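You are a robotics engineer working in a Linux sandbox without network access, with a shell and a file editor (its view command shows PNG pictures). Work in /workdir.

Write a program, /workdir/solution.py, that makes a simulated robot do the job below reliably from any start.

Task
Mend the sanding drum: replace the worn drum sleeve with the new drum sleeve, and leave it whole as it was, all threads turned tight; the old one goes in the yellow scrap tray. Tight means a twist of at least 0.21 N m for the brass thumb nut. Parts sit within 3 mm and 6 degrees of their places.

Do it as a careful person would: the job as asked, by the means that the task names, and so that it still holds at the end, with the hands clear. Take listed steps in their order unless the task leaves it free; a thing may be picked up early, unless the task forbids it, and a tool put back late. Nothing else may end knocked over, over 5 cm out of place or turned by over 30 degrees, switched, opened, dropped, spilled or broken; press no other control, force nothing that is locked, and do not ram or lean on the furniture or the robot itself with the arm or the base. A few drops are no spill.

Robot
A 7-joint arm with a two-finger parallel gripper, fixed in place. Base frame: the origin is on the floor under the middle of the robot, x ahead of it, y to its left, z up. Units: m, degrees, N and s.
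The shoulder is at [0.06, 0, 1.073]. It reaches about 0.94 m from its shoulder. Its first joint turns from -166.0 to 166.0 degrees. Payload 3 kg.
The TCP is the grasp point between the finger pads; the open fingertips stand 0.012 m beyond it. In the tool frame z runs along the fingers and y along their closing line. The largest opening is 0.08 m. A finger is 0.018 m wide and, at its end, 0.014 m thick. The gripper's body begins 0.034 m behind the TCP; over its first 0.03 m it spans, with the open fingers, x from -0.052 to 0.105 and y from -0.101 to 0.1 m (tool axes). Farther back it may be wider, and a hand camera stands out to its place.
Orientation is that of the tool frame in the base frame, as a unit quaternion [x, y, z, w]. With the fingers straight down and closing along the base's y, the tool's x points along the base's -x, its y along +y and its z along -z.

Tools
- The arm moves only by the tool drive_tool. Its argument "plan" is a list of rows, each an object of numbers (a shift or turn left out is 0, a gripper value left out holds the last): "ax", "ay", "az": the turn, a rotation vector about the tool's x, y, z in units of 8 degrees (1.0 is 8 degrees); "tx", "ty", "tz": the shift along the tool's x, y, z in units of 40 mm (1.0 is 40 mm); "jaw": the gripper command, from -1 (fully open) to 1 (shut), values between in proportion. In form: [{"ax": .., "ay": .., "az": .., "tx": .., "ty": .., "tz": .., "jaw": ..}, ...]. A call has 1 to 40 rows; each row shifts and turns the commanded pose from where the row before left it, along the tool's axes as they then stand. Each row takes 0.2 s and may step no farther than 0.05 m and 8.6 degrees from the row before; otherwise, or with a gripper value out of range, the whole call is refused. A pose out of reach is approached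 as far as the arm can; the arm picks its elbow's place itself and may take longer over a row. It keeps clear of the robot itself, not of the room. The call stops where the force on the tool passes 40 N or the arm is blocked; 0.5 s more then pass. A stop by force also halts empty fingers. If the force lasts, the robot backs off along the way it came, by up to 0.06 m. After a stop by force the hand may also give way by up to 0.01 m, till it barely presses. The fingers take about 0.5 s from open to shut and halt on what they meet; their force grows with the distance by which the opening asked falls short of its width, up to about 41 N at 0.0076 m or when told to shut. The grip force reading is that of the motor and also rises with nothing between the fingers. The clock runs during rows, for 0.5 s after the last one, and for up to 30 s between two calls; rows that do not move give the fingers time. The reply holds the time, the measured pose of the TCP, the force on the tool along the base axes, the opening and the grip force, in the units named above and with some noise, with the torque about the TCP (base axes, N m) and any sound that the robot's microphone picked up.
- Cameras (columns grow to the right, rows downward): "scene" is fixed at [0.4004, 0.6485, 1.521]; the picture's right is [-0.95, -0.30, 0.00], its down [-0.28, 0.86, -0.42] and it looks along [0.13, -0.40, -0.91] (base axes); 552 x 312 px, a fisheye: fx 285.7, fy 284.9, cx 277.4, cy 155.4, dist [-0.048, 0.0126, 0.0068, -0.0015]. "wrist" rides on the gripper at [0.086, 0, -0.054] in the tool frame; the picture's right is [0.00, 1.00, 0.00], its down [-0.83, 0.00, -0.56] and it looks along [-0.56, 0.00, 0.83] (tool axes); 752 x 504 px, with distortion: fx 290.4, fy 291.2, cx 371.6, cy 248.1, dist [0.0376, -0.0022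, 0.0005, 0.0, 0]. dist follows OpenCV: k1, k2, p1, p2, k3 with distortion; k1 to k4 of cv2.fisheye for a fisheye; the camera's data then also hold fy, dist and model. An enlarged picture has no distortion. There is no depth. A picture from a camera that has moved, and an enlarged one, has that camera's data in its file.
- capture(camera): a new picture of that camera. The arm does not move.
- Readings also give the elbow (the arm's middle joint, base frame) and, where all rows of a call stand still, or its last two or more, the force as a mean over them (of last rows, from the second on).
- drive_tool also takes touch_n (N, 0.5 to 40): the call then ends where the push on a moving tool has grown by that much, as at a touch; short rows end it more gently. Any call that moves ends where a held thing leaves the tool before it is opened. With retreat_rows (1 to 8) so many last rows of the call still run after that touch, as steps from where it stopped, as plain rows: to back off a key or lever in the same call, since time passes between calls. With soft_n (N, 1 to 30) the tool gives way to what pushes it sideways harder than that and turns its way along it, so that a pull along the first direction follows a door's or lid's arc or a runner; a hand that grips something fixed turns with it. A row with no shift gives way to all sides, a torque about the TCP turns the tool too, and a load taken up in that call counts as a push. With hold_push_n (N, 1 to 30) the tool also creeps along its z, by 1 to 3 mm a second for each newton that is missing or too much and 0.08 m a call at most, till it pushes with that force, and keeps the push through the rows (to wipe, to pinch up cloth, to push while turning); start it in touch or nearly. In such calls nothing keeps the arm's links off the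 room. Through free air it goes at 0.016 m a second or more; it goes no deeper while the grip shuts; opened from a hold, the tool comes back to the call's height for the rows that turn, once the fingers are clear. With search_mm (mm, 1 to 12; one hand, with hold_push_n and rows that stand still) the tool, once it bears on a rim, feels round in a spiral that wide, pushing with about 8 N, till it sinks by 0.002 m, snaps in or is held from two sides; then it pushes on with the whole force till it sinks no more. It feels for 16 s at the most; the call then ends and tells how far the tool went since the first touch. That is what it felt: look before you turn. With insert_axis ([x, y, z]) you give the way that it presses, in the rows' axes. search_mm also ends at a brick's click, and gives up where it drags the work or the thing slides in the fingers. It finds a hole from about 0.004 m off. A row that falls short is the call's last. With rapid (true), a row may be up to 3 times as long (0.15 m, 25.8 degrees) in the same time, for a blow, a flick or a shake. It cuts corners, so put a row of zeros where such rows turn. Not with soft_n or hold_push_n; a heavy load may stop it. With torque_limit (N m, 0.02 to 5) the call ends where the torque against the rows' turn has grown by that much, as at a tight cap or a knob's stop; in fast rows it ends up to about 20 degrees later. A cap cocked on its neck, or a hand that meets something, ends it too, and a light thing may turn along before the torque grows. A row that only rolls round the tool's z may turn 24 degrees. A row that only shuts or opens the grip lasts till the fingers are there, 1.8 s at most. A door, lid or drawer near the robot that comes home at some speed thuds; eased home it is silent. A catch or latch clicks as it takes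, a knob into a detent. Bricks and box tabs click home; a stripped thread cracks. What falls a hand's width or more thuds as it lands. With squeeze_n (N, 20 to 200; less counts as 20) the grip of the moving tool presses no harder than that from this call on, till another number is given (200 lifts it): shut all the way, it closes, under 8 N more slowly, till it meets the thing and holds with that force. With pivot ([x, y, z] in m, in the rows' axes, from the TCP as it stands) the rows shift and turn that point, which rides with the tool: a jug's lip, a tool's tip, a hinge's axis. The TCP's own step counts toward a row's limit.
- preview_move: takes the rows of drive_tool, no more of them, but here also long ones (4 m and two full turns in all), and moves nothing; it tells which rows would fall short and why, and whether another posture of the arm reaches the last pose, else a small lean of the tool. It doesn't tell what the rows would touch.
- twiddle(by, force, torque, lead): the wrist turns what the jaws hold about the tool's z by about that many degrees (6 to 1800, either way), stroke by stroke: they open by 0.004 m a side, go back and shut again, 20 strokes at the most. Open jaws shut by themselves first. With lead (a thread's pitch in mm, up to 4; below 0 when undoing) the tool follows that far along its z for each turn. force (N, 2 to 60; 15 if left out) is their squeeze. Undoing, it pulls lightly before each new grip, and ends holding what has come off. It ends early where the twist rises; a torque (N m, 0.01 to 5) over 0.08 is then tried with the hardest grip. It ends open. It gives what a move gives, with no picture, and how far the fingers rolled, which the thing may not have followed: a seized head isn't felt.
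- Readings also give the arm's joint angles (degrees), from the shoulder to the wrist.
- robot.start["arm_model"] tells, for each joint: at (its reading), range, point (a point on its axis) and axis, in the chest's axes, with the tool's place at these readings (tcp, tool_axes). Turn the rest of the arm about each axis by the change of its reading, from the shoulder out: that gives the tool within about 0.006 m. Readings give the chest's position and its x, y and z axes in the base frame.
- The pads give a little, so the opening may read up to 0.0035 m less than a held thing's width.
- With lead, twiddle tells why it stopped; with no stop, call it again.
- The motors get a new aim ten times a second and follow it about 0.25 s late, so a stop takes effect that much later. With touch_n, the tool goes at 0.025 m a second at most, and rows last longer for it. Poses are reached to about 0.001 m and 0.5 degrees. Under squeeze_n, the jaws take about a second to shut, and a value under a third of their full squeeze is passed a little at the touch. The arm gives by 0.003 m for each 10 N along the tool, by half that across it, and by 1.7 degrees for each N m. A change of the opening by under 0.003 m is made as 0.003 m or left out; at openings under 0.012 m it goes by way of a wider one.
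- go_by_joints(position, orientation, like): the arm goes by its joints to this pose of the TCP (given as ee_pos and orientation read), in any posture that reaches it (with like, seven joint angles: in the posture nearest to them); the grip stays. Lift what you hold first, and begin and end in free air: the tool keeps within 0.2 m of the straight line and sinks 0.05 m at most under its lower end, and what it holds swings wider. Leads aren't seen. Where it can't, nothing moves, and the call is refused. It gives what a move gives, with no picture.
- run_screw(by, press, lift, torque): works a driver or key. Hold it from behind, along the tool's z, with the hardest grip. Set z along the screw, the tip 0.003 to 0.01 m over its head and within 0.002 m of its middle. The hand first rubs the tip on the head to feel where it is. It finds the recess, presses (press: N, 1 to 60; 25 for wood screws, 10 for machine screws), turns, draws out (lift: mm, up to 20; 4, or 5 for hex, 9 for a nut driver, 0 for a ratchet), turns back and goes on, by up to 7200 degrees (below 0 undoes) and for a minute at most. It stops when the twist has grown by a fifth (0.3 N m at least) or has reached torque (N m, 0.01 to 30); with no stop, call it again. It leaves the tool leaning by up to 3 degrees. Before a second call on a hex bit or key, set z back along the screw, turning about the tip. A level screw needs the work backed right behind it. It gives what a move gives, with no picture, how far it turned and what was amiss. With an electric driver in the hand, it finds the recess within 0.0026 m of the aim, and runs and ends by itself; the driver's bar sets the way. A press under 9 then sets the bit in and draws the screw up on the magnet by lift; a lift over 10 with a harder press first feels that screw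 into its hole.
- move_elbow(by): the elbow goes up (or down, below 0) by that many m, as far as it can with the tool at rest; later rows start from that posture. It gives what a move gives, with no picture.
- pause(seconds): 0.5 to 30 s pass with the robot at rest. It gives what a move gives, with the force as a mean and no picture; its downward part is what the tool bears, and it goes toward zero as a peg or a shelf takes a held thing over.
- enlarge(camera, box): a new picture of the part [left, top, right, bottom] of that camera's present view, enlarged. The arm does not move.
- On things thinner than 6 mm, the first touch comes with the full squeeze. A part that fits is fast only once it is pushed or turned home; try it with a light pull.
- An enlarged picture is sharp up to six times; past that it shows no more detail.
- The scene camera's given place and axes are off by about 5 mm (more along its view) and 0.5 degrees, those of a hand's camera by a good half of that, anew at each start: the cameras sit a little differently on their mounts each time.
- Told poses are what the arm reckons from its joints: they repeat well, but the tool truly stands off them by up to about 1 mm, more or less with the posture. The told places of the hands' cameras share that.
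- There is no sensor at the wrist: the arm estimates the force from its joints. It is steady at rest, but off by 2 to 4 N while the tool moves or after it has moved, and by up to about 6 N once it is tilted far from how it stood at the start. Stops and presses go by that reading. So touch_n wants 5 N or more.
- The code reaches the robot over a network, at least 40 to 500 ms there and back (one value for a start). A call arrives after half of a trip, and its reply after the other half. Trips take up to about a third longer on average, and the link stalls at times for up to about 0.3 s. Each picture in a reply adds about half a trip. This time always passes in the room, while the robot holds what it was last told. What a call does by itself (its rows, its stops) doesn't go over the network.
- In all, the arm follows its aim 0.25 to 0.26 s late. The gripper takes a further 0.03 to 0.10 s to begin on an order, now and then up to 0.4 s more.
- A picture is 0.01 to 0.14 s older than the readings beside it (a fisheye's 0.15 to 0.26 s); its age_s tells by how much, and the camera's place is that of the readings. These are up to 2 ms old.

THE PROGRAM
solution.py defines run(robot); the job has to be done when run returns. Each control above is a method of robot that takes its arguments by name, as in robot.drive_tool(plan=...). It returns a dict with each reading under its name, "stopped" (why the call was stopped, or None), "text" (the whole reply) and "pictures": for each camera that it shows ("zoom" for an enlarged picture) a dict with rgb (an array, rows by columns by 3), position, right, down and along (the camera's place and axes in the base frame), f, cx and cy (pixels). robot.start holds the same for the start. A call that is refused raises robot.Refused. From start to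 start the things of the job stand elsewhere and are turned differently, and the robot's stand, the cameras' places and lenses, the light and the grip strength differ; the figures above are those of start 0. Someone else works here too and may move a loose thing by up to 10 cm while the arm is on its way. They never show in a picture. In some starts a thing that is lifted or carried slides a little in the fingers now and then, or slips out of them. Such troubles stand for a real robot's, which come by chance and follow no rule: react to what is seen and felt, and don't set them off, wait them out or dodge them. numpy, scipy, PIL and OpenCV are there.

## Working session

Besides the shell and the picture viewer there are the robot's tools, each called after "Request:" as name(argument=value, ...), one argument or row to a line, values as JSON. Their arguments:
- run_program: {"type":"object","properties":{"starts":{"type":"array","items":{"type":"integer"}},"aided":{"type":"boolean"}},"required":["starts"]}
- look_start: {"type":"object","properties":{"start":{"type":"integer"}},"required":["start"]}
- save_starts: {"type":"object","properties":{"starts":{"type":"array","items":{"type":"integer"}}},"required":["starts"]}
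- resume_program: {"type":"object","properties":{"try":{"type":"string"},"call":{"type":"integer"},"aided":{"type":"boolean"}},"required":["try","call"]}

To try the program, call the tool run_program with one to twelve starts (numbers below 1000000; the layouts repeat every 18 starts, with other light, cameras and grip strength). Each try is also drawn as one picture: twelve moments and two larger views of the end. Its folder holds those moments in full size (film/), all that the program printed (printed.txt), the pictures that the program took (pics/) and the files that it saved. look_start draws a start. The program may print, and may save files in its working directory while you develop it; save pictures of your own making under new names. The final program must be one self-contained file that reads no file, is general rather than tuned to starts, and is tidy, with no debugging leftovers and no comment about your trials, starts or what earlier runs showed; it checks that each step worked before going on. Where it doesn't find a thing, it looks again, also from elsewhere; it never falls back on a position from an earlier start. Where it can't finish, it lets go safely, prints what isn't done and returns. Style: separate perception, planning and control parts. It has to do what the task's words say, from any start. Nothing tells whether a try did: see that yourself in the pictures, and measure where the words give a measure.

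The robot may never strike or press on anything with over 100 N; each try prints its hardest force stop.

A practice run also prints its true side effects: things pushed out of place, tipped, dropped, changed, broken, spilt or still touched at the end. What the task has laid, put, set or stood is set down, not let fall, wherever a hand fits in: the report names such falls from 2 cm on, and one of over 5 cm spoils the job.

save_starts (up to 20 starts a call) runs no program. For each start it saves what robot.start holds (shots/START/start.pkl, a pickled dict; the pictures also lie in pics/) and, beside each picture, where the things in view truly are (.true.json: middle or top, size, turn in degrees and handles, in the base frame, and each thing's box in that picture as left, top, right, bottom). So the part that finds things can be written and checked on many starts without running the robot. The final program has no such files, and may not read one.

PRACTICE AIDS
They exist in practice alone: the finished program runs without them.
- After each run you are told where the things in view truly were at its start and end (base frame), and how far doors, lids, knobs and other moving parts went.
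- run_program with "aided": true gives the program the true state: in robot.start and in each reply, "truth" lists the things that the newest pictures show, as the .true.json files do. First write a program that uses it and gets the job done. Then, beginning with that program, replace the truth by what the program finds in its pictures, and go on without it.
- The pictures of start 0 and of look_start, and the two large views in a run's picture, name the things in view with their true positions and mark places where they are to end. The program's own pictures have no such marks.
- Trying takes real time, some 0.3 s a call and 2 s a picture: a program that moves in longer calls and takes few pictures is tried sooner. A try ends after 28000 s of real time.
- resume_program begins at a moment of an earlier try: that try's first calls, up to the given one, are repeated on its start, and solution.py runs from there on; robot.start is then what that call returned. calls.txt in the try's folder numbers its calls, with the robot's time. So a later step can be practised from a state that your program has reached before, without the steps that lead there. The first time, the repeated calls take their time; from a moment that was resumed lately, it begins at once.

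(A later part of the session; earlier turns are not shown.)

```bash
cd /workdir && ls && ls dev runs && wc -l dev/main.py && sed -n 1,420p dev/main.py
```

```text
dev
pics
runs
shots
solution.py
start0
work
dev:
a.py
build.sh
cal1.py
cal2.py
cal3.py
cal4.py
cal5.py
e1.py
e10.py
e2.py
e3.py
e4.py
e5.py
e6.py
e7.py
e8.py
e9.py
lib0.py
lib1.py
main.py
main_v1.py
mont.py
off.py
t_detect.py
t_dims.py
t_dims2.py
t_sl.py
vis.py
wrap.py
x1.py
x2.py

runs:
002_start1
003_start0
004_start0
005_start0
006_start0
007_start0
008_start0
009_start0
010_start0
011_start0
012_start1
013_start10
013_start12
013_start13
013_start2
013_start5
013_start7
013_start8
013_start9
014_start0
014_start1
014_start12
014_start3
014_start4
014_start8
015_start0
015_start1
015_start12
015_start2
015_start3
015_start4
015_start6
015_start8
016_start4
017_start12
017_start3
1657 dev/main.py
"""Replace the sleeve of a sanding drum.

The nut and the washer come off and are parked, the worn sleeve goes in the scrap
tray, and the new sleeve, the washer and the nut go back on; the nut is turned tight.

Sections: models, perception, planning, control, and the skills and the job built on them.
Lengths are in m, angles in degrees, forces in N and torques in N m.
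"""
from dataclasses import dataclass, replace
from itertools import chain

import cv2
import numpy as np
from scipy.ndimage import gaussian_filter1d
from scipy.optimize import least_squares
from scipy.spatial.transform import Rotation as Rot


class Trouble(Exception):
    """A step did not work; it may be tried again."""


# ======================================================================== models

UP = np.array([0.0, 0.0, 1.0])


def wrap(angle, period=360.0):
    return (angle + period / 2) % period - period / 2


def direction(yaw):
    return np.array([np.cos(np.radians(yaw)), np.sin(np.radians(yaw)), 0.0])


def bearing(vector):
    return float(np.degrees(np.arctan2(vector[1], vector[0])))


def angle_between(a, b):
    return float(np.degrees(np.arctan2(np.linalg.norm(np.cross(a, b)), a @ b)))


def apart(a, b):
    """Horizontal distance of two points."""
    return float(np.linalg.norm(a[:2] - b[:2]))


@dataclass(frozen=True)
class Pose:
    p: np.ndarray
    R: Rot

    def __mul__(self, other):
        return Pose(self.apply(other.p), self.R * other.R)

    def inv(self):
        return Pose(-self.R.inv().apply(self.p), self.R.inv())

    def apply(self, points):
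        return points @ self.R.as_matrix().T + self.p

    def local(self, points):
        return (points - self.p) @ self.R.as_matrix()

    def shifted(self, shift):
        return Pose(self.p + shift, self.R)

    def at_height(self, z):
        return self.shifted((z - self.p[2]) * UP)

    def turned(self, angle):
        """Turned on the spot about the vertical."""
        return Pose(self.p, Rot.from_euler('z', angle, degrees=True) * self.R)

    def swung(self, turn, about):
        """Turned by a rotation about a point, both in the base frame."""
        return Pose(about + turn.apply(self.p - about), turn * self.R)

    def nudged(self, change):
        """Changed by a shift and a rotation vector (radians) about the pose's own axes."""
        return Pose(self.p + change[:3], self.R * Rot.from_rotvec(change[3:]))

    @property
    def axis(self):
        return self.R.apply(UP)

    @property
    def yaw(self):
        return bearing(self.R.apply([0.0, 1.0, 0.0])) - 90.0

    @property
    def tilt(self):
        return angle_between(self.axis, UP)


def upright(position, yaw=0.0):
    return Pose(np.array(position, float), Rot.from_euler('z', yaw, degrees=True))


def shortest_turn(start, goal):
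    return Rot.align_vectors([goal], [start])[0]


@dataclass(frozen=True)
class Prism:
    """A round, many-sided or rectangular section of a thing, along the thing's z."""
    radius: float          # to the flats, if it has any
    low: float
    high: float
    bore: float = 0.0
    sides: int = 0         # 0 is round
    stretch: float = 1.0   # length along x over width along y
    foot: bool = True      # whether its lower edge shows

    def raised(self, by):
        return replace(self, low=self.low + by, high=self.high + by)


@dataclass(frozen=True)
class Part:
    """A loose part; its origin is the middle of its underside."""
    name: str
    shape: tuple           # prisms, its main body first
    seat: float            # height of its place on the drum, over the drum's underside
    hold: float            # height of the TCP over its underside when it is gripped
    squeeze: float
    leans: tuple           # how far the hand may lean either way while it stands the part on the bench
    redness: tuple = (-99, 99)
    yellowness: tuple = (-99, 99)
    give: float = 0.0      # how far its wall yields to a finger

    @property
    def body(self):
        return self.shape[0]

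    @property
    def height(self):
        return self.body.high

    @property
    def width(self):
        return 2 * self.body.radius

    @property
    def tall(self):
        return self.height > self.width

    @property
    def reversible(self):
        return len(self.shape) == 1

    @property
    def squeezed_shape(self):
        """Its shape with fingers pressing along its y."""
        body = self.body
        oval = (body.radius + self.give) / (body.radius - self.give)
        return (replace(body, radius=body.radius - self.give, bore=body.bore - self.give, stretch=oval),) + self.shape[1:]

    def middle(self, pose):
        return pose.apply(self.height / 2 * UP)

    def lowest(self, pose):
        upward = abs(pose.axis[2])
        return self.middle(pose)[2] - self.height / 2 * upward - self.body.radius * np.sqrt(max(1 - upward ** 2, 0))

    def highest(self, pose):
        return 2 * self.middle(pose)[2] - self.lowest(pose)

    def flipped(self, pose):
        return pose * Pose(self.height * UP, Rot.from_euler('y', 180, degrees=True))

    def resting(self, spot, turn):
        """Its pose when it is turned so and rests on the ground at a spot."""
        pose = Pose(np.zeros(3), turn)
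        return pose.shifted(spot - np.append(self.middle(pose)[:2], self.lowest(pose)))

    def stood_up(self, pose):
        return pose.swung(shortest_turn(pose.axis, UP), self.middle(pose))


HARD, GENTLE = 200, 20
NUT_HEAD = Prism(0.01593, 0.0032, 0.016, bore=0.00525, sides=12)
NUT_COLLAR = Prism(0.0115, 0.0, 0.0032, bore=0.00525)
SLEEVE = Prism(0.0271, 0.0, 0.074, bore=0.0251)
NUT = Part('nut', (NUT_HEAD, NUT_COLLAR), 0.115, 0.0145, HARD, (-50, 32), yellowness=(18, 99))
WASHER = Part('washer', (Prism(0.02742, 0.0, 0.009, bore=0.0055),), 0.106, 0.0135, HARD, (-50, 32), redness=(-12, 12))
WORN = Part('worn sleeve', (SLEEVE,), 0.031, 0.069, GENTLE, (-50, 50), redness=(-12, 13))
NEW = Part('new sleeve', (SLEEVE,), 0.031, 0.069, GENTLE, (-50, 50), redness=(13, 99), give=0.0003)

BASE = Prism(0.060, 0.0, 0.016, sides=4, foot=False)
FLANGE = Prism(0.0275, 0.027, 0.031, foot=False)
CORE = Prism(0.0245, 0.031, 0.1035)
SPINDLE = Prism(0.0048, 0.1055, 0.1275)
DRUM = (BASE, FLANGE, CORE, SPINDLE)
CAP = (WASHER.body.raised(WASHER.seat), replace(NUT_HEAD.raised(NUT.seat), foot=False))
WHOLE_DRUM = (BASE, SLEEVE.raised(WORN.seat)) + CAP
SPINDLE_TOP = 0.129
THREAD_START = 0.124       # where the nut rests before it has taken the thread
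PITCH = 0.0015

TRAY = Prism(0.060, 0.0, 0.035, sides=4, stretch=1.25, foot=False)
TRAY_FLOOR = 0.004
BENCH = Prism(2.0, -0.05, 0.0, sides=4)
BOARD = Prism(0.10, 0.0, 0.017, sides=4, stretch=3.1)
LEAFLET = (Prism(0.20, 0.0, 0.08, sides=4, stretch=2), Prism(0.12, 0.0, 0.20, sides=4, stretch=3))
LEAFLET_BEHIND = 0.37      # from the middle of the board to that of the room which the leaflet takes up

FINGERTIP = 0.012          # beyond the TCP
FINGER_HALF = 0.009
WIDE_OPEN = 0.08


class Scene:
    """What is known of where things are."""

    def __init__(self):
        self.drum = None
        self.board = None      # on the bench, its y pointing away from the robot
        self.tray = None
        self.where = {}        # poses of the parts that are neither held nor lost
        self.last_seen = {}
        self.held = None
        self.grasp = None      # the held part's pose in the tool frame

    def over_drum(self, height):
        return self.drum.p + height * UP

    def seat(self, part):
        return self.drum.shifted(part.seat * UP)

    def on_spindle(self, part):
        pose = self.where.get(part)
        return pose is not None and apart(part.middle(pose), self.drum.p) < 0.008 and pose.tilt < 20

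    def in_tray(self, part):
        if part not in self.where:
            return False
        middle = self.tray.local(part.middle(self.where[part]))
        return bool((np.abs(middle) < [TRAY.radius * TRAY.stretch - 0.02, TRAY.radius - 0.02, 0.048]).all())

    def things(self, but=None):
        """(shape, pose) of the parts that stand about or sit on the drum."""
        return [(part.shape, pose) for part, pose in self.where.items() if part is not but]

    def obstacles(self, but=None):
        leaflet = self.board * upright([0, LEAFLET_BEHIND, 0])
        fixed = [(DRUM, self.drum), ((BENCH, BOARD), self.board), (LEAFLET, leaflet)]
        return self.things(but) + fixed + ([((TRAY,), self.tray)] if self.tray else [])

    def cover(self, view, but=None):
        """What may hide something in a picture: the other parts, and, if it is a part, the drum."""
        in_hand = [(self.held.shape, view.tool * self.grasp)] if self.held else []
        return self.things(but) + in_hand + ([((CORE,), self.drum)] if but else [])

    def places(self, part):
        """Spots where a loose part might rest: on the drum, the board and the bench."""
        spots = [self.over_drum(z) for z in np.arange(part.seat, SPINDLE_TOP + 0.01, 0.018)]
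        for x in np.arange(-0.45, 0.451, 0.05):
            for y in np.arange(-0.45, 0.201, 0.05):
                on_board = abs(x) < BOARD.radius * BOARD.stretch and abs(y) < BOARD.radius + 0.001
                spots.append(self.board.apply(np.array([x, y, BOARD.high * on_board])))
        return np.array(spots)

    def plausible(self, part, pose, slack=0.005):
        """Whether something would bear the part at this pose, and nothing else is there."""
        middle, lowest = part.middle(pose), part.lowest(pose) - self.drum.p[2]
        off_axis = apart(middle, self.drum.p)
        if off_axis < 0.03:
            return part.seat - slack < lowest < SPINDLE_TOP + slack
        taken = any(np.linalg.norm(other.middle(p) - middle) < 0.02 for other, p in self.where.items())
        return not taken and -BOARD.high - slack < lowest < (BASE.high if off_axis < 0.1 else TRAY_FLOOR) + slack

    def move_drum(self, pose, keep=None):
        """Note a new pose of the drum, and move the parts on it along."""
        for part in [part for part in self.where if self.on_spindle(part) and part is not keep]:
            self.where[part] = pose * self.drum.inv() * self.where[part]
        self.drum = pose

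    def lose(self, part):
        if part in self.where:
            self.last_seen[part] = self.where.pop(part).p


# ==================================================================== perception

class View:
    """A picture of the hand camera, with the camera's corrected pose."""

    def __init__(self, picture, camera_in_tool, opening, mount):
        self.rgb = picture['rgb']
        smooth = cv2.GaussianBlur(self.rgb.astype(np.float32) / 255, (0, 0), 0.8)
        self.lab = cv2.cvtColor(smooth, cv2.COLOR_RGB2Lab)
        self.f = np.array([picture['f'], picture.get('fy', picture['f'])], float)
        self.centre = np.array([picture['cx'], picture['cy']], float)
        self.dist = np.array(picture.get('dist', np.zeros(5)), float)
        self.told = told_camera(picture)
        self.tool = self.told * camera_in_tool.inv()
        self.camera = self.told * mount
        self.opening = opening
        self.fields = {}

    def project(self, points, camera=None):
        q = (camera or self.camera).local(points)
        xy = q[..., :2] / np.maximum(q[..., 2:], 1e-3)
        r2 = np.minimum((xy ** 2).sum(-1, keepdims=True), 4.0)
        return xy * (1 + r2 * (self.dist[0] + r2 * self.dist[1])) * self.f + self.centre

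    def on_level(self, pixels, z):
        """Where the pixels' rays meet the height z; None if one of them does not."""
        seen = (pixels - self.centre) / self.f
        xy = seen
        for _ in range(4):
            r2 = (xy ** 2).sum(-1, keepdims=True)
            xy = seen / (1 + r2 * (self.dist[0] + r2 * self.dist[1]))
        rays = self.camera.R.apply(np.column_stack([xy, np.ones(len(xy))]))
        if rays[:, 2].max() > -0.15:
            return None
        return self.camera.p + rays * ((z - self.camera.p[2]) / rays[:, 2:])

    def shows(self, points):
        """Which points lie in the picture and not behind a finger."""
        px = self.project(points)
        shown = ((px > 3) & (px < np.array(self.rgb.shape[1::-1]) - 4)).all(-1)
        eye, local = self.tool.local(self.camera.p), self.tool.local(points)
        for x in (0.010, 0.0, -0.010):
            along = (x - eye[0]) / np.minimum(local[..., :1] - eye[0], -1e-6)
            q = eye + along * (local - eye)
            out = np.abs(q[..., 1]) - self.opening / 2
            finger = (q[..., 2] < FINGERTIP + 0.001) & (out > 0) & (out < 0.016 - 1.2 * np.minimum(q[..., 2], 0))
            shown &= ~(finger & (along[..., 0] < 1))
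        return shown

    def edge_field(self, blur):
        """Edge directions as doubled angles, weighted so that all clear edges count alike."""
        blur = round(max(blur, 0.5), 1)
        if blur not in self.fields:
            self.fields[blur] = cv2.GaussianBlur(edge_directions(self.lab), (0, 0), blur)
        return self.fields[blur]


def told_camera(picture):
    axes = np.column_stack([picture['right'], picture['down'], picture['along']])
    return Pose(np.array(picture['position'], float), Rot.from_matrix(axes))


def sample(image, pixels):
    pixels = pixels.astype(np.float32)
    return cv2.remap(image, pixels[..., 0], pixels[..., 1], cv2.INTER_LINEAR, borderMode=cv2.BORDER_REPLICATE)


def edge_directions(lab):
    lab = cv2.GaussianBlur(lab, (0, 0), 0.7)
    gx, gy = cv2.Sobel(lab, -1, 1, 0, scale=0.125), cv2.Sobel(lab, -1, 0, 1, scale=0.125)
    xx, xy, yy = (gx * gx).sum(2), (gx * gy).sum(2), (gy * gy).sum(2)
    return np.dstack([xx - yy, 2 * xy]) / (xx + yy + 1.0)[..., None]


def doubled(normals):
    return np.column_stack([normals[:, 0] ** 2 - normals[:, 1] ** 2, 2 * normals[:, 0] * normals[:, 1]])


def rim(radius, z, sides=0, stretch=1.0):
    """Points on a level outline, with their tangents."""
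    count = int(np.clip(radius / 0.00035, 24, 84))
    each = count // sides if sides else 1
    angles = np.repeat(np.linspace(0, 2 * np.pi, sides or count, endpoint=False), each)
    out = np.column_stack([np.cos(angles), np.sin(angles), 0 * angles])
    tangents = np.cross(UP, out)
    points = out * radius
    if sides:
        points += tangents * np.tile(np.linspace(-0.8, 0.8, each), sides)[:, None] * radius * np.tan(np.pi / sides)
    return points * [stretch, 1, 1] + z * UP, tangents


def prism_edges(prism, eye):
    """The edges of a prism that face an eye in the prism's own frame."""
    edges = []
    for z, faces_eye, shown in ((prism.high, eye[2] > prism.high, True), (prism.low, eye[2] < prism.low, prism.foot)):
        points, tangents = rim(prism.radius, z, prism.sides, prism.stretch)
        front = ((eye - points) * np.cross(tangents, UP)).sum(1) > 0.1 * np.linalg.norm(eye - points, axis=1)
        if faces_eye and prism.bore:
            edges.append(rim(prism.bore, z, 0, prism.stretch))
        if shown:
            edges.append((points[front | faces_eye], tangents[front | faces_eye]))
    if prism.sides != 4 and np.hypot(*eye[:2]) > 1.2 * prism.radius:
        count = prism.sides or 120
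        angles = (np.arange(count) + 0.5) * 2 * np.pi / count
        corners = np.column_stack([np.cos(angles) * prism.stretch, np.sin(angles), 0 * angles])
        corners *= prism.radius / np.cos(np.pi / count)
        aside = np.cross(eye, corners)[:, 2] / ((eye - corners)[:, :2] @ eye[:2])
        heights = np.linspace(prism.low, prism.high, int((prism.high - prism.low) / 0.003) + 3)[1:-1, None]
        for flank in corners[[aside.argmin(), aside.argmax()]]:
            edges.append((flank + heights * UP, np.tile(UP, (len(heights), 1))))
    return np.vstack([e[0] for e in edges]), np.vstack([e[1] for e in edges])


def hidden_by(prism, points, eye, margin):
    """Which points the prism, taken as round and solid, hides from the eye."""
    sight = eye - points
    rise = np.where(np.abs(sight[:, 2]) < 1e-6, 1e-6, sight[:, 2])
    first, last = np.sort([(prism.low + 3e-4 - points[:, 2]) / rise, (prism.high - 3e-4 - points[:, 2]) / rise], axis=0)
    first, last = np.maximum(first, 0), np.minimum(last, 1)
    nearest = -(points[:, :2] * sight[:, :2]).sum(1) / np.maximum((sight[:, :2] ** 2).sum(1), 1e-12)
    closest = points[:, :2] + np.clip(nearest, first, last)[:, None] * sight[:, :2]
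    return (first < last) & (np.linalg.norm(closest, axis=1) < prism.radius + margin)


def in_sight(view, points, cover):
    """Which points the picture shows. cover: (shape, pose) pairs of what may hide them."""
    seen = view.shows(points)
    for shape, pose in cover:
        for prism in shape:
            seen &= ~hidden_by(prism, pose.local(points), pose.local(view.camera.p), 1e-3)
    return seen


def outline(view, shape, pose, cover=()):
    """Visible edge points and tangents of a shape, in its own frame."""
    eye = pose.local(view.camera.p)
```

```bash
cd /workdir && sed -n 420,900p dev/main.py
```

```text
    eye = pose.local(view.camera.p)
    all_points, all_tangents = [], []
    for prism in shape:
        points, tangents = prism_edges(prism, eye)
        seen = in_sight(view, pose.apply(points), cover)
        for other in shape:
            if other is not prism:
                seen &= ~hidden_by(other, points, eye, 3e-4)
        all_points.append(points[seen])
        all_tangents.append(tangents[seen])
    return np.vstack(all_points), np.vstack(all_tangents)


def in_picture(view, pose, points, tangents):
    """Pixels, and normals in the picture, of edge points."""
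    px = view.project(pose.apply(points))
    along = view.project(pose.apply(points + 1e-4 * tangents)) - px
    along /= np.maximum(np.linalg.norm(along, axis=1, keepdims=True), 1e-9)
    return px, along[:, ::-1] * [1, -1]


def nearest_edges(view, px, normals, reach):
    """For each pixel the best edge along its normal: its offset and its strength."""
    steps = np.arange(-reach - 3, reach + 3.01, 0.5)
    lines = px[:, None] + steps[:, None] * normals[:, None]
    along = (normals[:, ::-1] * [1, -1])[:, None]
    profile = np.mean([sample(view.lab, lines + k * along) for k in range(-2, 3)], axis=0)
    slope = 2 * np.linalg.norm(gaussian_filter1d(profile, 1.2, axis=1, order=1), axis=2)
    before, here, after, steps = slope[:, :-2], slope[:, 1:-1], slope[:, 2:], steps[1:-1]
    peak = (here >= before) & (here > after) & (np.abs(steps) <= reach)
    merit = peak * np.sqrt(here) * np.exp(-(steps / reach) ** 2)
    best = (np.arange(len(px)), merit.argmax(1))
    bend = np.minimum(before[best] - 2 * here[best] + after[best], -1e-9)
    found = peak[best]
    return found * (steps[best[1]] + 0.25 * (before[best] - after[best]) / bend), found * here[best]


def agreement(view, shape, pose, cover=()):
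    """How well the picture bears out the shape at this pose: about 0 by chance, 1 at best."""
    points, tangents = outline(view, shape, pose, cover)
    if len(points) < 30:
        return 0.0
    px, normals = in_picture(view, pose, points, tangents)
    allowed = max(1.3, 0.0003 * view.f[0] / np.linalg.norm(pose.apply(points.mean(0)) - view.camera.p))
    offset, strength = nearest_edges(view, px, normals, np.ceil(2 * allowed))
    aligned = (sample(view.edge_field(0.5), (px + offset[:, None] * normals)[None])[0] * doubled(normals)).sum(1)
    return float(np.mean((strength > 0.5) & (np.abs(offset) < allowed) & (aligned > 0.15)))


def sweep(view, shape, pose, span, rise=0.0, cover=()):
    """The best of all shifts of a shape within span sideways and rise up or down, and its score."""
    points, tangents = outline(view, shape, pose, cover)
    if len(points) < 30:
        return pose, 0.0
    pick = np.linspace(0, len(points) - 1, min(len(points), 100)).astype(int)
    px, normals = in_picture(view, pose, points[pick], tangents[pick])
    world = pose.apply(points[pick])
    ray = world.mean(0) - view.camera.p
    pixel = np.linalg.norm(ray) / view.f[0]
    step = max(2.5 * pixel, span / 20)
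    size = np.linalg.norm(px - px.mean(0), axis=1).mean()
    levels = int(np.ceil(rise * size * pixel / (step * max(abs(ray[2]), 0.02))))
    side = np.arange(-np.ceil(span / step), np.ceil(span / step) + 1) * step
    grid = np.stack(np.meshgrid(side, side, [0.0]), -1).reshape(-1, 3)
    field, wanted = view.edge_field(0.6 * step / pixel), doubled(normals) / len(pick)
    best_score, best_shift = -np.inf, None
    for dz in np.linspace(-rise, rise, 2 * levels + 1):
        shifts = grid + ray * dz / min(ray[2], -0.02)
        scores = (sample(field, view.project(world + shifts[:, None])) * wanted).sum((1, 2))
        if scores.max() > best_score:
            best_score, best_shift = scores.max(), shifts[scores.argmax()]
    return pose.shifted(best_shift), best_score


LEVEL, SHIFT, TILT, SPIN = (0, 1), (0, 1, 2), (3, 4), (5,)


def refine(view, shape, pose, free, cover=(), reaches=(8, 5, 3, 2, 2)):
    """Pull the shape's outline onto the picture's edges, changing only the free coordinates."""
    spread = np.eye(6)[:, list(free)] * np.array([0.001] * 3 + [0.03] * 3)[:, None]
    for reach in reaches:
        points, tangents = outline(view, shape, pose, cover)
        if len(points) < 30:
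            break
        px, normals = in_picture(view, pose, points, tangents)
        offset, strength = nearest_edges(view, px, normals, reach)
        weight = np.clip(strength / 3, 0, 1)

        def misfit(x):
            moved = view.project(pose.nudged(spread @ x).apply(points)) - px
            return np.append(((moved * normals).sum(1) - offset) * weight, 0.1 * x)

        solved = least_squares(misfit, np.zeros(len(free)), loss='cauchy', f_scale=reach / 4, max_nfev=10)
        pose = pose.nudged(spread @ solved.x)
    return pose


def fit(view, shape, guesses, free, span, rise=0.0, cover=(), least=0.6):
    """The shape's pose near one of the guesses, or None if the picture does not show it there."""
    best_score, best = least, None
    for guess in guesses:
        pose = refine(view, shape, sweep(view, shape, guess, span, rise, cover)[0], free, cover)
        score = agreement(view, shape, pose, cover)
        if score > best_score:
            best_score, best = score, pose
        if score > 0.88:
            break
    return best


def has_colour(view, part, pose, cover=()):
    """Whether the wall and the end that face the camera have the part's colour."""
    body, eye = part.body, pose.local(view.camera.p)
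    wall = np.vstack([rim(body.radius, z)[0] for z in np.linspace(body.low, body.high, 5)[1:-1]])
    wall = wall[((eye - wall) * wall)[:, :2].sum(1) > 0.2 * body.radius * np.linalg.norm(eye - wall, axis=1)]
    end = rim((body.radius + body.bore) / 2, part.height * (eye[2] > 0))[0]
    points = pose.apply(np.vstack([wall, end]))
    points = points[in_sight(view, points, cover)]
    if not len(points):
        return False
    _, red, yellow = np.percentile(sample(view.lab, view.project(points)[None])[0], 60, axis=0)
    return part.redness[0] < red < part.redness[1] and part.yellowness[0] < yellow < part.yellowness[1]


def fit_part(view, part, guess, span, rise, cover=(), tips=None, held=False):
    """A part near its expected pose, or None. With tips it may be tipped, and these angles are tried too."""
    shape = part.squeezed_shape if held else part.shape
    free = SHIFT + (SPIN if part.body.sides else ()) + (() if tips is None else TILT)
    guesses = [guess] + ([guess.nudged(np.radians([0, 0, 0, 0, 0, 15]))] if part.body.sides else [])
    for tip in tips or ():
        for axis in np.vstack([np.eye(3)[:2], -np.eye(3)[:2]]):
            guesses.append(guess.swung(Rot.from_rotvec(guess.R.apply(axis) * tip, degrees=True), part.middle(guess)))
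    pose = fit(view, shape, guesses, free, span, rise, cover)
    return pose if pose is not None and has_colour(view, part, pose, cover) else None


def recognise(views, part, guess, covers):
    """The pose of a part that lies anyhow near a guess, if close pictures from two sides agree on it."""
    best_score, best = 0.0, None
    for way_up in [guess] if part.reversible else [guess, part.flipped(guess)]:
        poses = [way_up]
        for view, cover in zip(views, covers):
            poses.append(poses[-1] and fit_part(view, part, poses[-1], 0.012, 0.012, cover, tips=(15, 35)))
        if poses[-1] is None:
            continue
        first, second = poses[1:]
        score = np.mean([agreement(view, part.shape, pose, cover) for view, pose, cover in zip(views, poses[1:], covers)])
        same = np.linalg.norm(part.middle(first) - part.middle(second)) < 0.005 and angle_between(first.axis, second.axis) < 10
        if same and score > best_score:
            best_score, best = score, second
    if best is not None and part.reversible and best.tilt > 90:
        best = part.flipped(best)
    return best


def detect_part(view, part, places, cover=()):
    """Poses at which a wide picture seems to show a part: standing ones, then such on its side."""
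    places = places[view.shows(places) & (np.linalg.norm(places - view.camera.p, axis=1) < 0.65)]
    yaws = np.linspace(0, 180, int(250 * max(part.width, part.height)), endpoint=False)
    for turns in ([Rot.identity()], [Rot.from_euler('yz', [90, yaw], degrees=True) for yaw in yaws]):
        swept = [sweep(view, part.shape, part.resting(place, turn), 0.027, 0, cover) for place in places for turn in turns]
        tried, found = [], []
        for guess, score in sorted(swept, key=lambda s: -s[1]):
            if len(tried) == 10 or score < 0.12:
                break
            if all(np.linalg.norm(guess.p - t) > 0.01 for t in tried) and has_colour(view, part, guess, cover):
                tried.append(guess.p)
                pose = fit_part(view, part, guess, 0.004, 0.012, cover, tips=())
                if pose is not None and all(apart(part.middle(pose), part.middle(f)) > 0.01 for f in found):
                    found.append(pose)
        yield from sorted(found, key=lambda pose: -agreement(view, part.shape, pose, cover))


def blobs(channel, thresholds):
    """Convex outlines of the patches in which a colour channel passes each of the thresholds."""
    for threshold in thresholds:
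        mask = cv2.morphologyEx((channel > threshold).astype(np.uint8), cv2.MORPH_OPEN, np.ones((3, 3), np.uint8))
        for contour in cv2.findContours(mask, cv2.RETR_EXTERNAL, cv2.CHAIN_APPROX_SIMPLE)[0]:
            if cv2.contourArea(contour) > 400:
                yield cv2.convexHull(contour)[:, 0].astype(float)


def rectangle_on_level(view, hull, z):
    """Middle, length, width, yaw and filled share of a patch taken to lie at the height z."""
    points = view.on_level(hull, z)
    if points is None:
        return None
    flat = points[:, :2].astype(np.float32)
    middle, (length, width), yaw = cv2.minAreaRect(flat)
    if width > length:
        length, width, yaw = width, length, yaw + 90
    return np.append(middle, z), length, width, yaw, cv2.contourArea(flat) / max(length * width, 1e-9)


def detect_drum(view):
    """The assembled drum, found by its blue square base, whose size gives its distance."""
    guesses = []
    for hull in blobs(-view.lab[..., 2], range(20, -9, -4)):
        found = rectangle_on_level(view, hull, view.camera.p[2] - 0.3)
        if found is None or found[1] > 1.35 * found[2] or found[4] < 0.8:
            continue
        middle, _, width, yaw, _ = found
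        top = view.camera.p + (middle - view.camera.p) * 2 * BASE.radius / width
        known = any(np.linalg.norm(g.p + BASE.high * UP - top) < 0.012 for g in guesses)
        if 0.15 < np.linalg.norm(top - view.camera.p) < 0.9 and not known:
            guesses.append(upright(top - BASE.high * UP, yaw))
    return fit(view, WHOLE_DRUM, guesses, SHIFT + SPIN, 0.02, 0.03)


def detect_base(view, before, cover=()):
    """The drum's base, anywhere on the level where it stood before."""
    guesses = []
    for hull in blobs(-view.lab[..., 2], range(20, -9, -4)):
        found = rectangle_on_level(view, hull, before.p[2] + BASE.high)
        if found is not None and 0.1 < found[2] and found[1] < 0.16:
            guesses.append(upright(found[0] - BASE.high * UP, before.yaw + wrap(found[3] - before.yaw, 90)))
    return fit(view, (BASE,), guesses + [before], LEVEL + SPIN, 0.02, 0, cover)


def detect_tray(view, level, cover=(), before=None):
    """The yellow tray, standing at about the height level."""
    guesses = []
    for hull in blobs(view.lab[..., 2] - view.lab[..., 1], range(46, 21, -6)):
        found = rectangle_on_level(view, hull, level + TRAY.high)
        if found is not None and 0.125 < found[1] < 0.2 and 0.1 < found[2] < 0.165 and found[4] > 0.8:
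            if not any(apart(g.p, found[0]) < 0.005 for g in guesses):
                guesses.append(upright(found[0] - TRAY.high * UP, found[3]))
    return fit(view, (TRAY,), guesses + ([before] if before else []), LEVEL + SPIN, 0.02, 0, cover, least=0.55)


def clutter(view, spot, radius=0.045):
    """How much of the ground round a spot is edges, or is not shown."""
    side = np.arange(-radius, radius, 0.002)
    points = np.stack(np.meshgrid(side + spot[0], side + spot[1], [spot[2]]), -1)[:, :, 0]
    busy = np.linalg.norm(edge_directions(sample(view.lab, view.project(points))), axis=2) > 0.7
    return float(np.mean(busy) + 0.1 * np.mean(~view.shows(points)))


def solve_mount(sightings, height):
    """The camera's error on its mount, from sightings of one point whose height is known.

    Each sighting is the told camera pose and the point in the camera's frame.
    Gives the correction, the point, and the worst sideways misfit.
    """
    def mount(x):
        return Pose(x[:3], Rot.from_rotvec(x[3:6]))

    def errors(x):
        return np.array([(told * mount(x)).apply(seen) - [x[6], x[7], height] for told, seen in sightings])

    def misfit(x):
        return np.concatenate([(errors(x) / [2e-4, 2e-4, 5e-4]).ravel(), x[:3] / 0.004, x[3:6] / 0.006])

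    first = np.mean([told.apply(seen) for told, seen in sightings], axis=0)
    x = least_squares(misfit, np.append(np.zeros(6), first[:2]), x_scale=1e-3).x
    return mount(x), np.append(x[6:], height), np.abs(errors(x)[:, :2]).max()


class Eye:
    """Takes pictures with the hand camera."""

    def __init__(self, robot, arm):
        self.robot, self.arm = robot, arm
        picture = robot.start['pictures']['wrist']
        self.camera_in_tool = arm.pose.inv() * told_camera(picture)
        self.mount = Pose(np.zeros(3), Rot.identity())
        self.first = self.view(picture)

    def view(self, picture):
        return View(picture, self.camera_in_tool, self.arm.opening, self.mount)

    def wide(self):
        return self.view(self.robot.capture(camera='wrist')['pictures']['wrist'])

    def close(self, things, margin=0.012):
        """An enlarged picture of some (shape, pose) pairs."""
        points = np.vstack([pose.apply(rim(prism.radius + margin, z, prism.sides, prism.stretch)[0])
                            for shape, pose in things for prism in shape for z in (prism.low, prism.high)])
        px = self.first.project(points, self.arm.pose * self.camera_in_tool * self.mount)
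        size = np.array(self.first.rgb.shape[1::-1])
        half = np.clip((px.max(0) - px.min(0)) / 2, size / 7, size / 2)
        middle = np.clip((px.max(0) + px.min(0)) / 2, half, size - half)
        box = [int(v) for v in np.append(middle - half, middle + half)]
        return self.view(self.robot.enlarge(camera='wrist', box=box)['pictures']['zoom'])


# ====================================================================== planning

def hand(position, yaw, lean=0.0):
    """A tool pose with the fingers down. The camera looks towards yaw, and the fingers lean that way."""
    turn = Rot.from_euler('z', yaw, degrees=True) * Rot.from_euler('y', 180 - lean, degrees=True)
    return Pose(np.array(position, float), turn)


def lean_of(tool):
    return float(np.degrees(np.arctan2(tool.axis @ direction(tool.yaw), -tool.axis[2])))


def opening_for(part):
    return part.width + 0.016


def hand_points(opening):
    """Points on the underside of the fingers and just under the gripper's body and the camera (tool frame)."""
    across = np.linspace(-0.052, 0.105, 17)
    under = np.interp(across, [-0.052, -0.03, 0.03, 0.105], [-0.041, -0.030, -0.030, -0.052])
    points = [(x, y, z) for x, z in zip(across, under) for y in np.linspace(-0.1, 0.1, 21)]
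    for side in (-1, 1):
        for x in (-FINGER_HALF, FINGER_HALF):
            points += [(x, side * (opening / 2 + y), FINGERTIP) for y in (0.0, 0.007, 0.014)]
            points += [(x, side * (opening / 2 + 0.018 + 0.04 * k), -0.006 - 0.028 * k) for k in np.linspace(0, 1, 6)]
    return np.array(points)


def intrusion(points, obstacles, margin=0.006):
    """How deep points that come down from above get into (shape, pose) obstacles and a margin beside them."""
    depth = 0.0
    for shape, pose in obstacles:
        local = pose.local(points)
        for prism in shape:
            if prism.sides == 4:
                beside = (np.abs(local[:, :2]) - [prism.radius * prism.stretch, prism.radius]).max(1)
            else:
                beside = np.linalg.norm(local[:, :2], axis=1) - prism.radius
            past = local[:, 2] - prism.high
            if pose.tilt > 45:
                past = np.maximum(past, prism.low - local[:, 2]) - margin
            depth += max(-np.maximum(beside - margin, past).min(), 0.0)
    return depth


class Reach:
    """What the arm can reach without being stretched straight or wrung at the wrist."""
    ARM, WRIST_OFFSET, HAND = 0.692, 0.088, 0.207
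    TURNS = (-100, 190)

    def __init__(self, start):
        self.shoulder = np.array(start['chest position']) + start['arm_model']['point'][1]

    def facing(self, point):
        return bearing(point - self.shoulder)

    def turn(self, tool):
        """How far the wrist is turned from looking straight out."""
        middle = np.mean(self.TURNS)
        return wrap(tool.yaw - self.facing(tool.p) - middle) + middle

    def spare(self, tool):
        to_flange = tool.p - self.HAND * tool.axis - self.shoulder
        along = to_flange @ tool.axis
        across = np.sqrt(max(to_flange @ to_flange - along ** 2, 0))
        return self.ARM - np.hypot(along, across - self.WRIST_OFFSET)

    def within(self, tool):
        """The pose itself, or the same drawn in towards the shoulder till it can be reached."""
        while self.spare(tool) < 0:
            tool = tool.shifted(-0.005 * direction(self.facing(tool.p)))
        return tool


class Planner:
    """Chooses hand poses and routes from what is known of the scene."""

    def __init__(self, scene, start):
        self.scene = scene
        self.reach = Reach(start)

    def safe_height(self, *tools):
        """The height of the TCP at which the hand, turned like these poses, passes over everything."""
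        scene = self.scene
        hanging = [-tool.R.apply(hand_points(0))[:, 2].min() for tool in tools]
        if scene.held:
            hanging += [tool.p[2] - scene.held.lowest(tool * scene.grasp) for tool in tools]
        return scene.drum.p[2] + SPINDLE_TOP + 0.028 + max(hanging)

    def route(self, start, goal):
        """Waypoints up and across, ending straight over the goal."""
        if apart(start.p, goal.p) < 0.02 and (start.R.inv() * goal.R).magnitude() < 0.25:
            height = max(start.p[2], goal.p[2])
            return [start.at_height(height), goal.at_height(height)]
        height = self.safe_height(start, goal)
        start, goal = start.at_height(max(height, start.p[2])), goal.at_height(max(height, goal.p[2]))
        reach = self.reach
        turn = reach.turn(goal) - reach.turn(start) + reach.facing(goal.p) - reach.facing(start.p)
        between = [hand(start.p + k * (goal.p - start.p), start.yaw + k * turn, (1 - k) * lean_of(start) + k * lean_of(goal))
                   for k in np.linspace(0, 1, int(abs(turn) / 60) + 2)[1:-1]]
        return [reach.within(pose) for pose in [start] + between + [goal]]

    def awkwardness(self, tool, points, obstacles):
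        """The cost of a hand pose: out of reach, in something's way, or turned and leaning far."""
        reach = self.reach
        turn = reach.turn(tool)
        lifted = tool.at_height(self.scene.drum.p[2] + SPINDLE_TOP + 0.1)
        short = max(-reach.spare(tool), -reach.spare(lifted), 0)
        wrung = abs(turn - np.clip(turn, *reach.TURNS))
        return abs(turn) / 30 + abs(lean_of(tool)) / 5 + 2 * wrung + 2000 * (short + intrusion(tool.apply(points), obstacles))

    def grip_on(self, part, yaw, lean):
        """The hand pose that grips a part across its axis from about yaw, and the part's pose in it."""
        pose = self.scene.where[part]
        if 6 < pose.tilt < 174:
            yaw += wrap(bearing(pose.axis) - yaw, 180)
        if part.reversible and pose.axis @ hand(pose.p, yaw, lean).axis > 0:
            pose = part.flipped(pose)
        point = pose.apply(part.hold * UP) if part.tall or pose.tilt < 45 else part.middle(pose)
        dip = FINGERTIP * np.cos(np.radians(lean)) + FINGER_HALF * abs(np.sin(np.radians(lean)))
        tool = hand(np.append(point[:2], max(point[2], part.lowest(pose) + dip + 0.0015)), yaw, lean)
        grasp = tool.inv() * pose
        if not part.body.sides:
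            across = np.cross(grasp.axis, np.cross([0, 1, 0], grasp.axis))
            grasp = Pose(grasp.p, Rot.align_vectors([grasp.axis, across], [UP, [0, 1, 0]])[0])
        return tool, grasp

    def grips(self, part, least_lean=0):
        """(yaw, lean) of the ways to grip a part, the best first. Those that can stand it up are preferred."""
        scene = self.scene
        pose = scene.where[part]
        ahead = self.reach.facing(pose.p)
        if scene.on_spindle(part) and pose.tilt < 6:
            return [(ahead + turn, least_lean) for turn in (0, 30, -30)]
        yaws = bearing(pose.axis) + np.array([0, 180]) if 6 < pose.tilt < 174 else ahead + np.arange(-90, 181, 15)
        points, obstacles = hand_points(opening_for(part)), scene.obstacles(part)

        def cost(choice):
            tool, grasp = self.grip_on(part, *choice)
            needed = upright_lean(grasp)
            wanting = max(least_lean - needed, 0) if least_lean and pose.tilt < 6 else 0
            return self.awkwardness(tool, points, obstacles) + 0.3 * abs(needed - np.clip(needed, *part.leans)) + wanting

        return sorted(((yaw, lean) for yaw in yaws for lean in range(-60, 51, 5)), key=cost)

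    def carrying(self, spot, yaw, lean=None):
        """The tool pose that rests the held part at a spot: upright, or else with the hand at this lean."""
        part, grasp = self.scene.held, self.scene.grasp
        turn = hand(spot, yaw, upright_lean(grasp) if lean is None else lean).R
        if lean is None:
            turn = shortest_turn(turn.apply(grasp.axis), UP) * turn
        return part.resting(spot, turn * grasp.R) * grasp.inv()

    def parking(self, overview):
        """(spot, yaw) of the ways to put the held part on the bench in front of the board, the best first."""
        scene = self.scene
        spots = [scene.board.apply(np.array([x, y, 0])) for y in (-0.18, -0.21, -0.24) for x in np.arange(-0.18, 0.181, 0.03)]
        points, obstacles = hand_points(opening_for(scene.held)), scene.obstacles()
        lean = resting_lean(scene.held, scene.grasp)

        def spot_cost(spot):
            crowding = sum(max(0.13 - apart(spot, pose.p), 0) for pose in scene.where.values())
            return 150 * clutter(overview, spot) + 300 * crowding + 30 * apart(spot, scene.drum.p)

        choices = []
        for cost, spot in sorted(((spot_cost(spot), spot) for spot in spots), key=lambda c: c[0])[:12]:
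            for yaw in self.reach.facing(spot) + np.arange(-90, 181, 30):
                tool = self.carrying(spot + 0.003 * UP, yaw, lean)
                choices.append((cost + self.awkwardness(tool, points, obstacles), spot, yaw))
        return [choice[1:] for choice in sorted(choices, key=lambda c: c[0])]

    def drop_off(self, leans):
        """The best hand pose with which to stand the worn sleeve in the tray."""
        point = self.scene.tray.p + (TRAY_FLOOR + WORN.hold) * UP
        points, obstacles = hand_points(opening_for(WORN)), self.scene.obstacles(WORN)
        tools = [hand(point, self.reach.facing(point) + turn, lean) for turn in range(-90, 151, 10) for lean in leans]
        return min(tools, key=lambda tool: self.awkwardness(tool, points, obstacles))

    def viewpoints(self, point):
        """Two hand poses over a point from which the drum does not hide it."""
        turn = 0.0
        if 0.03 < apart(point, self.scene.drum.p) < 0.14:
            turn = self.reach.turn(hand(point, bearing(self.scene.drum.p - point)))
        turn = np.clip(turn, self.reach.TURNS[0] + 35, self.reach.TURNS[1] - 35)
        tools = [hand(point, self.reach.facing(point) + turn + side) for side in (-35, 35)]
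        return [self.reach.within(tool.at_height(self.safe_height(tool) + 0.01)) for tool in tools]


def upright_lean(grasp):
    """The lean at which the hand holds a part upright."""
    return float(np.degrees(np.arctan2(-grasp.axis[0], -grasp.axis[2])))


def resting_lean(part, grasp):
    """The lean at which to let a part go on the bench: upright if that can be, else on its side or its head."""
```

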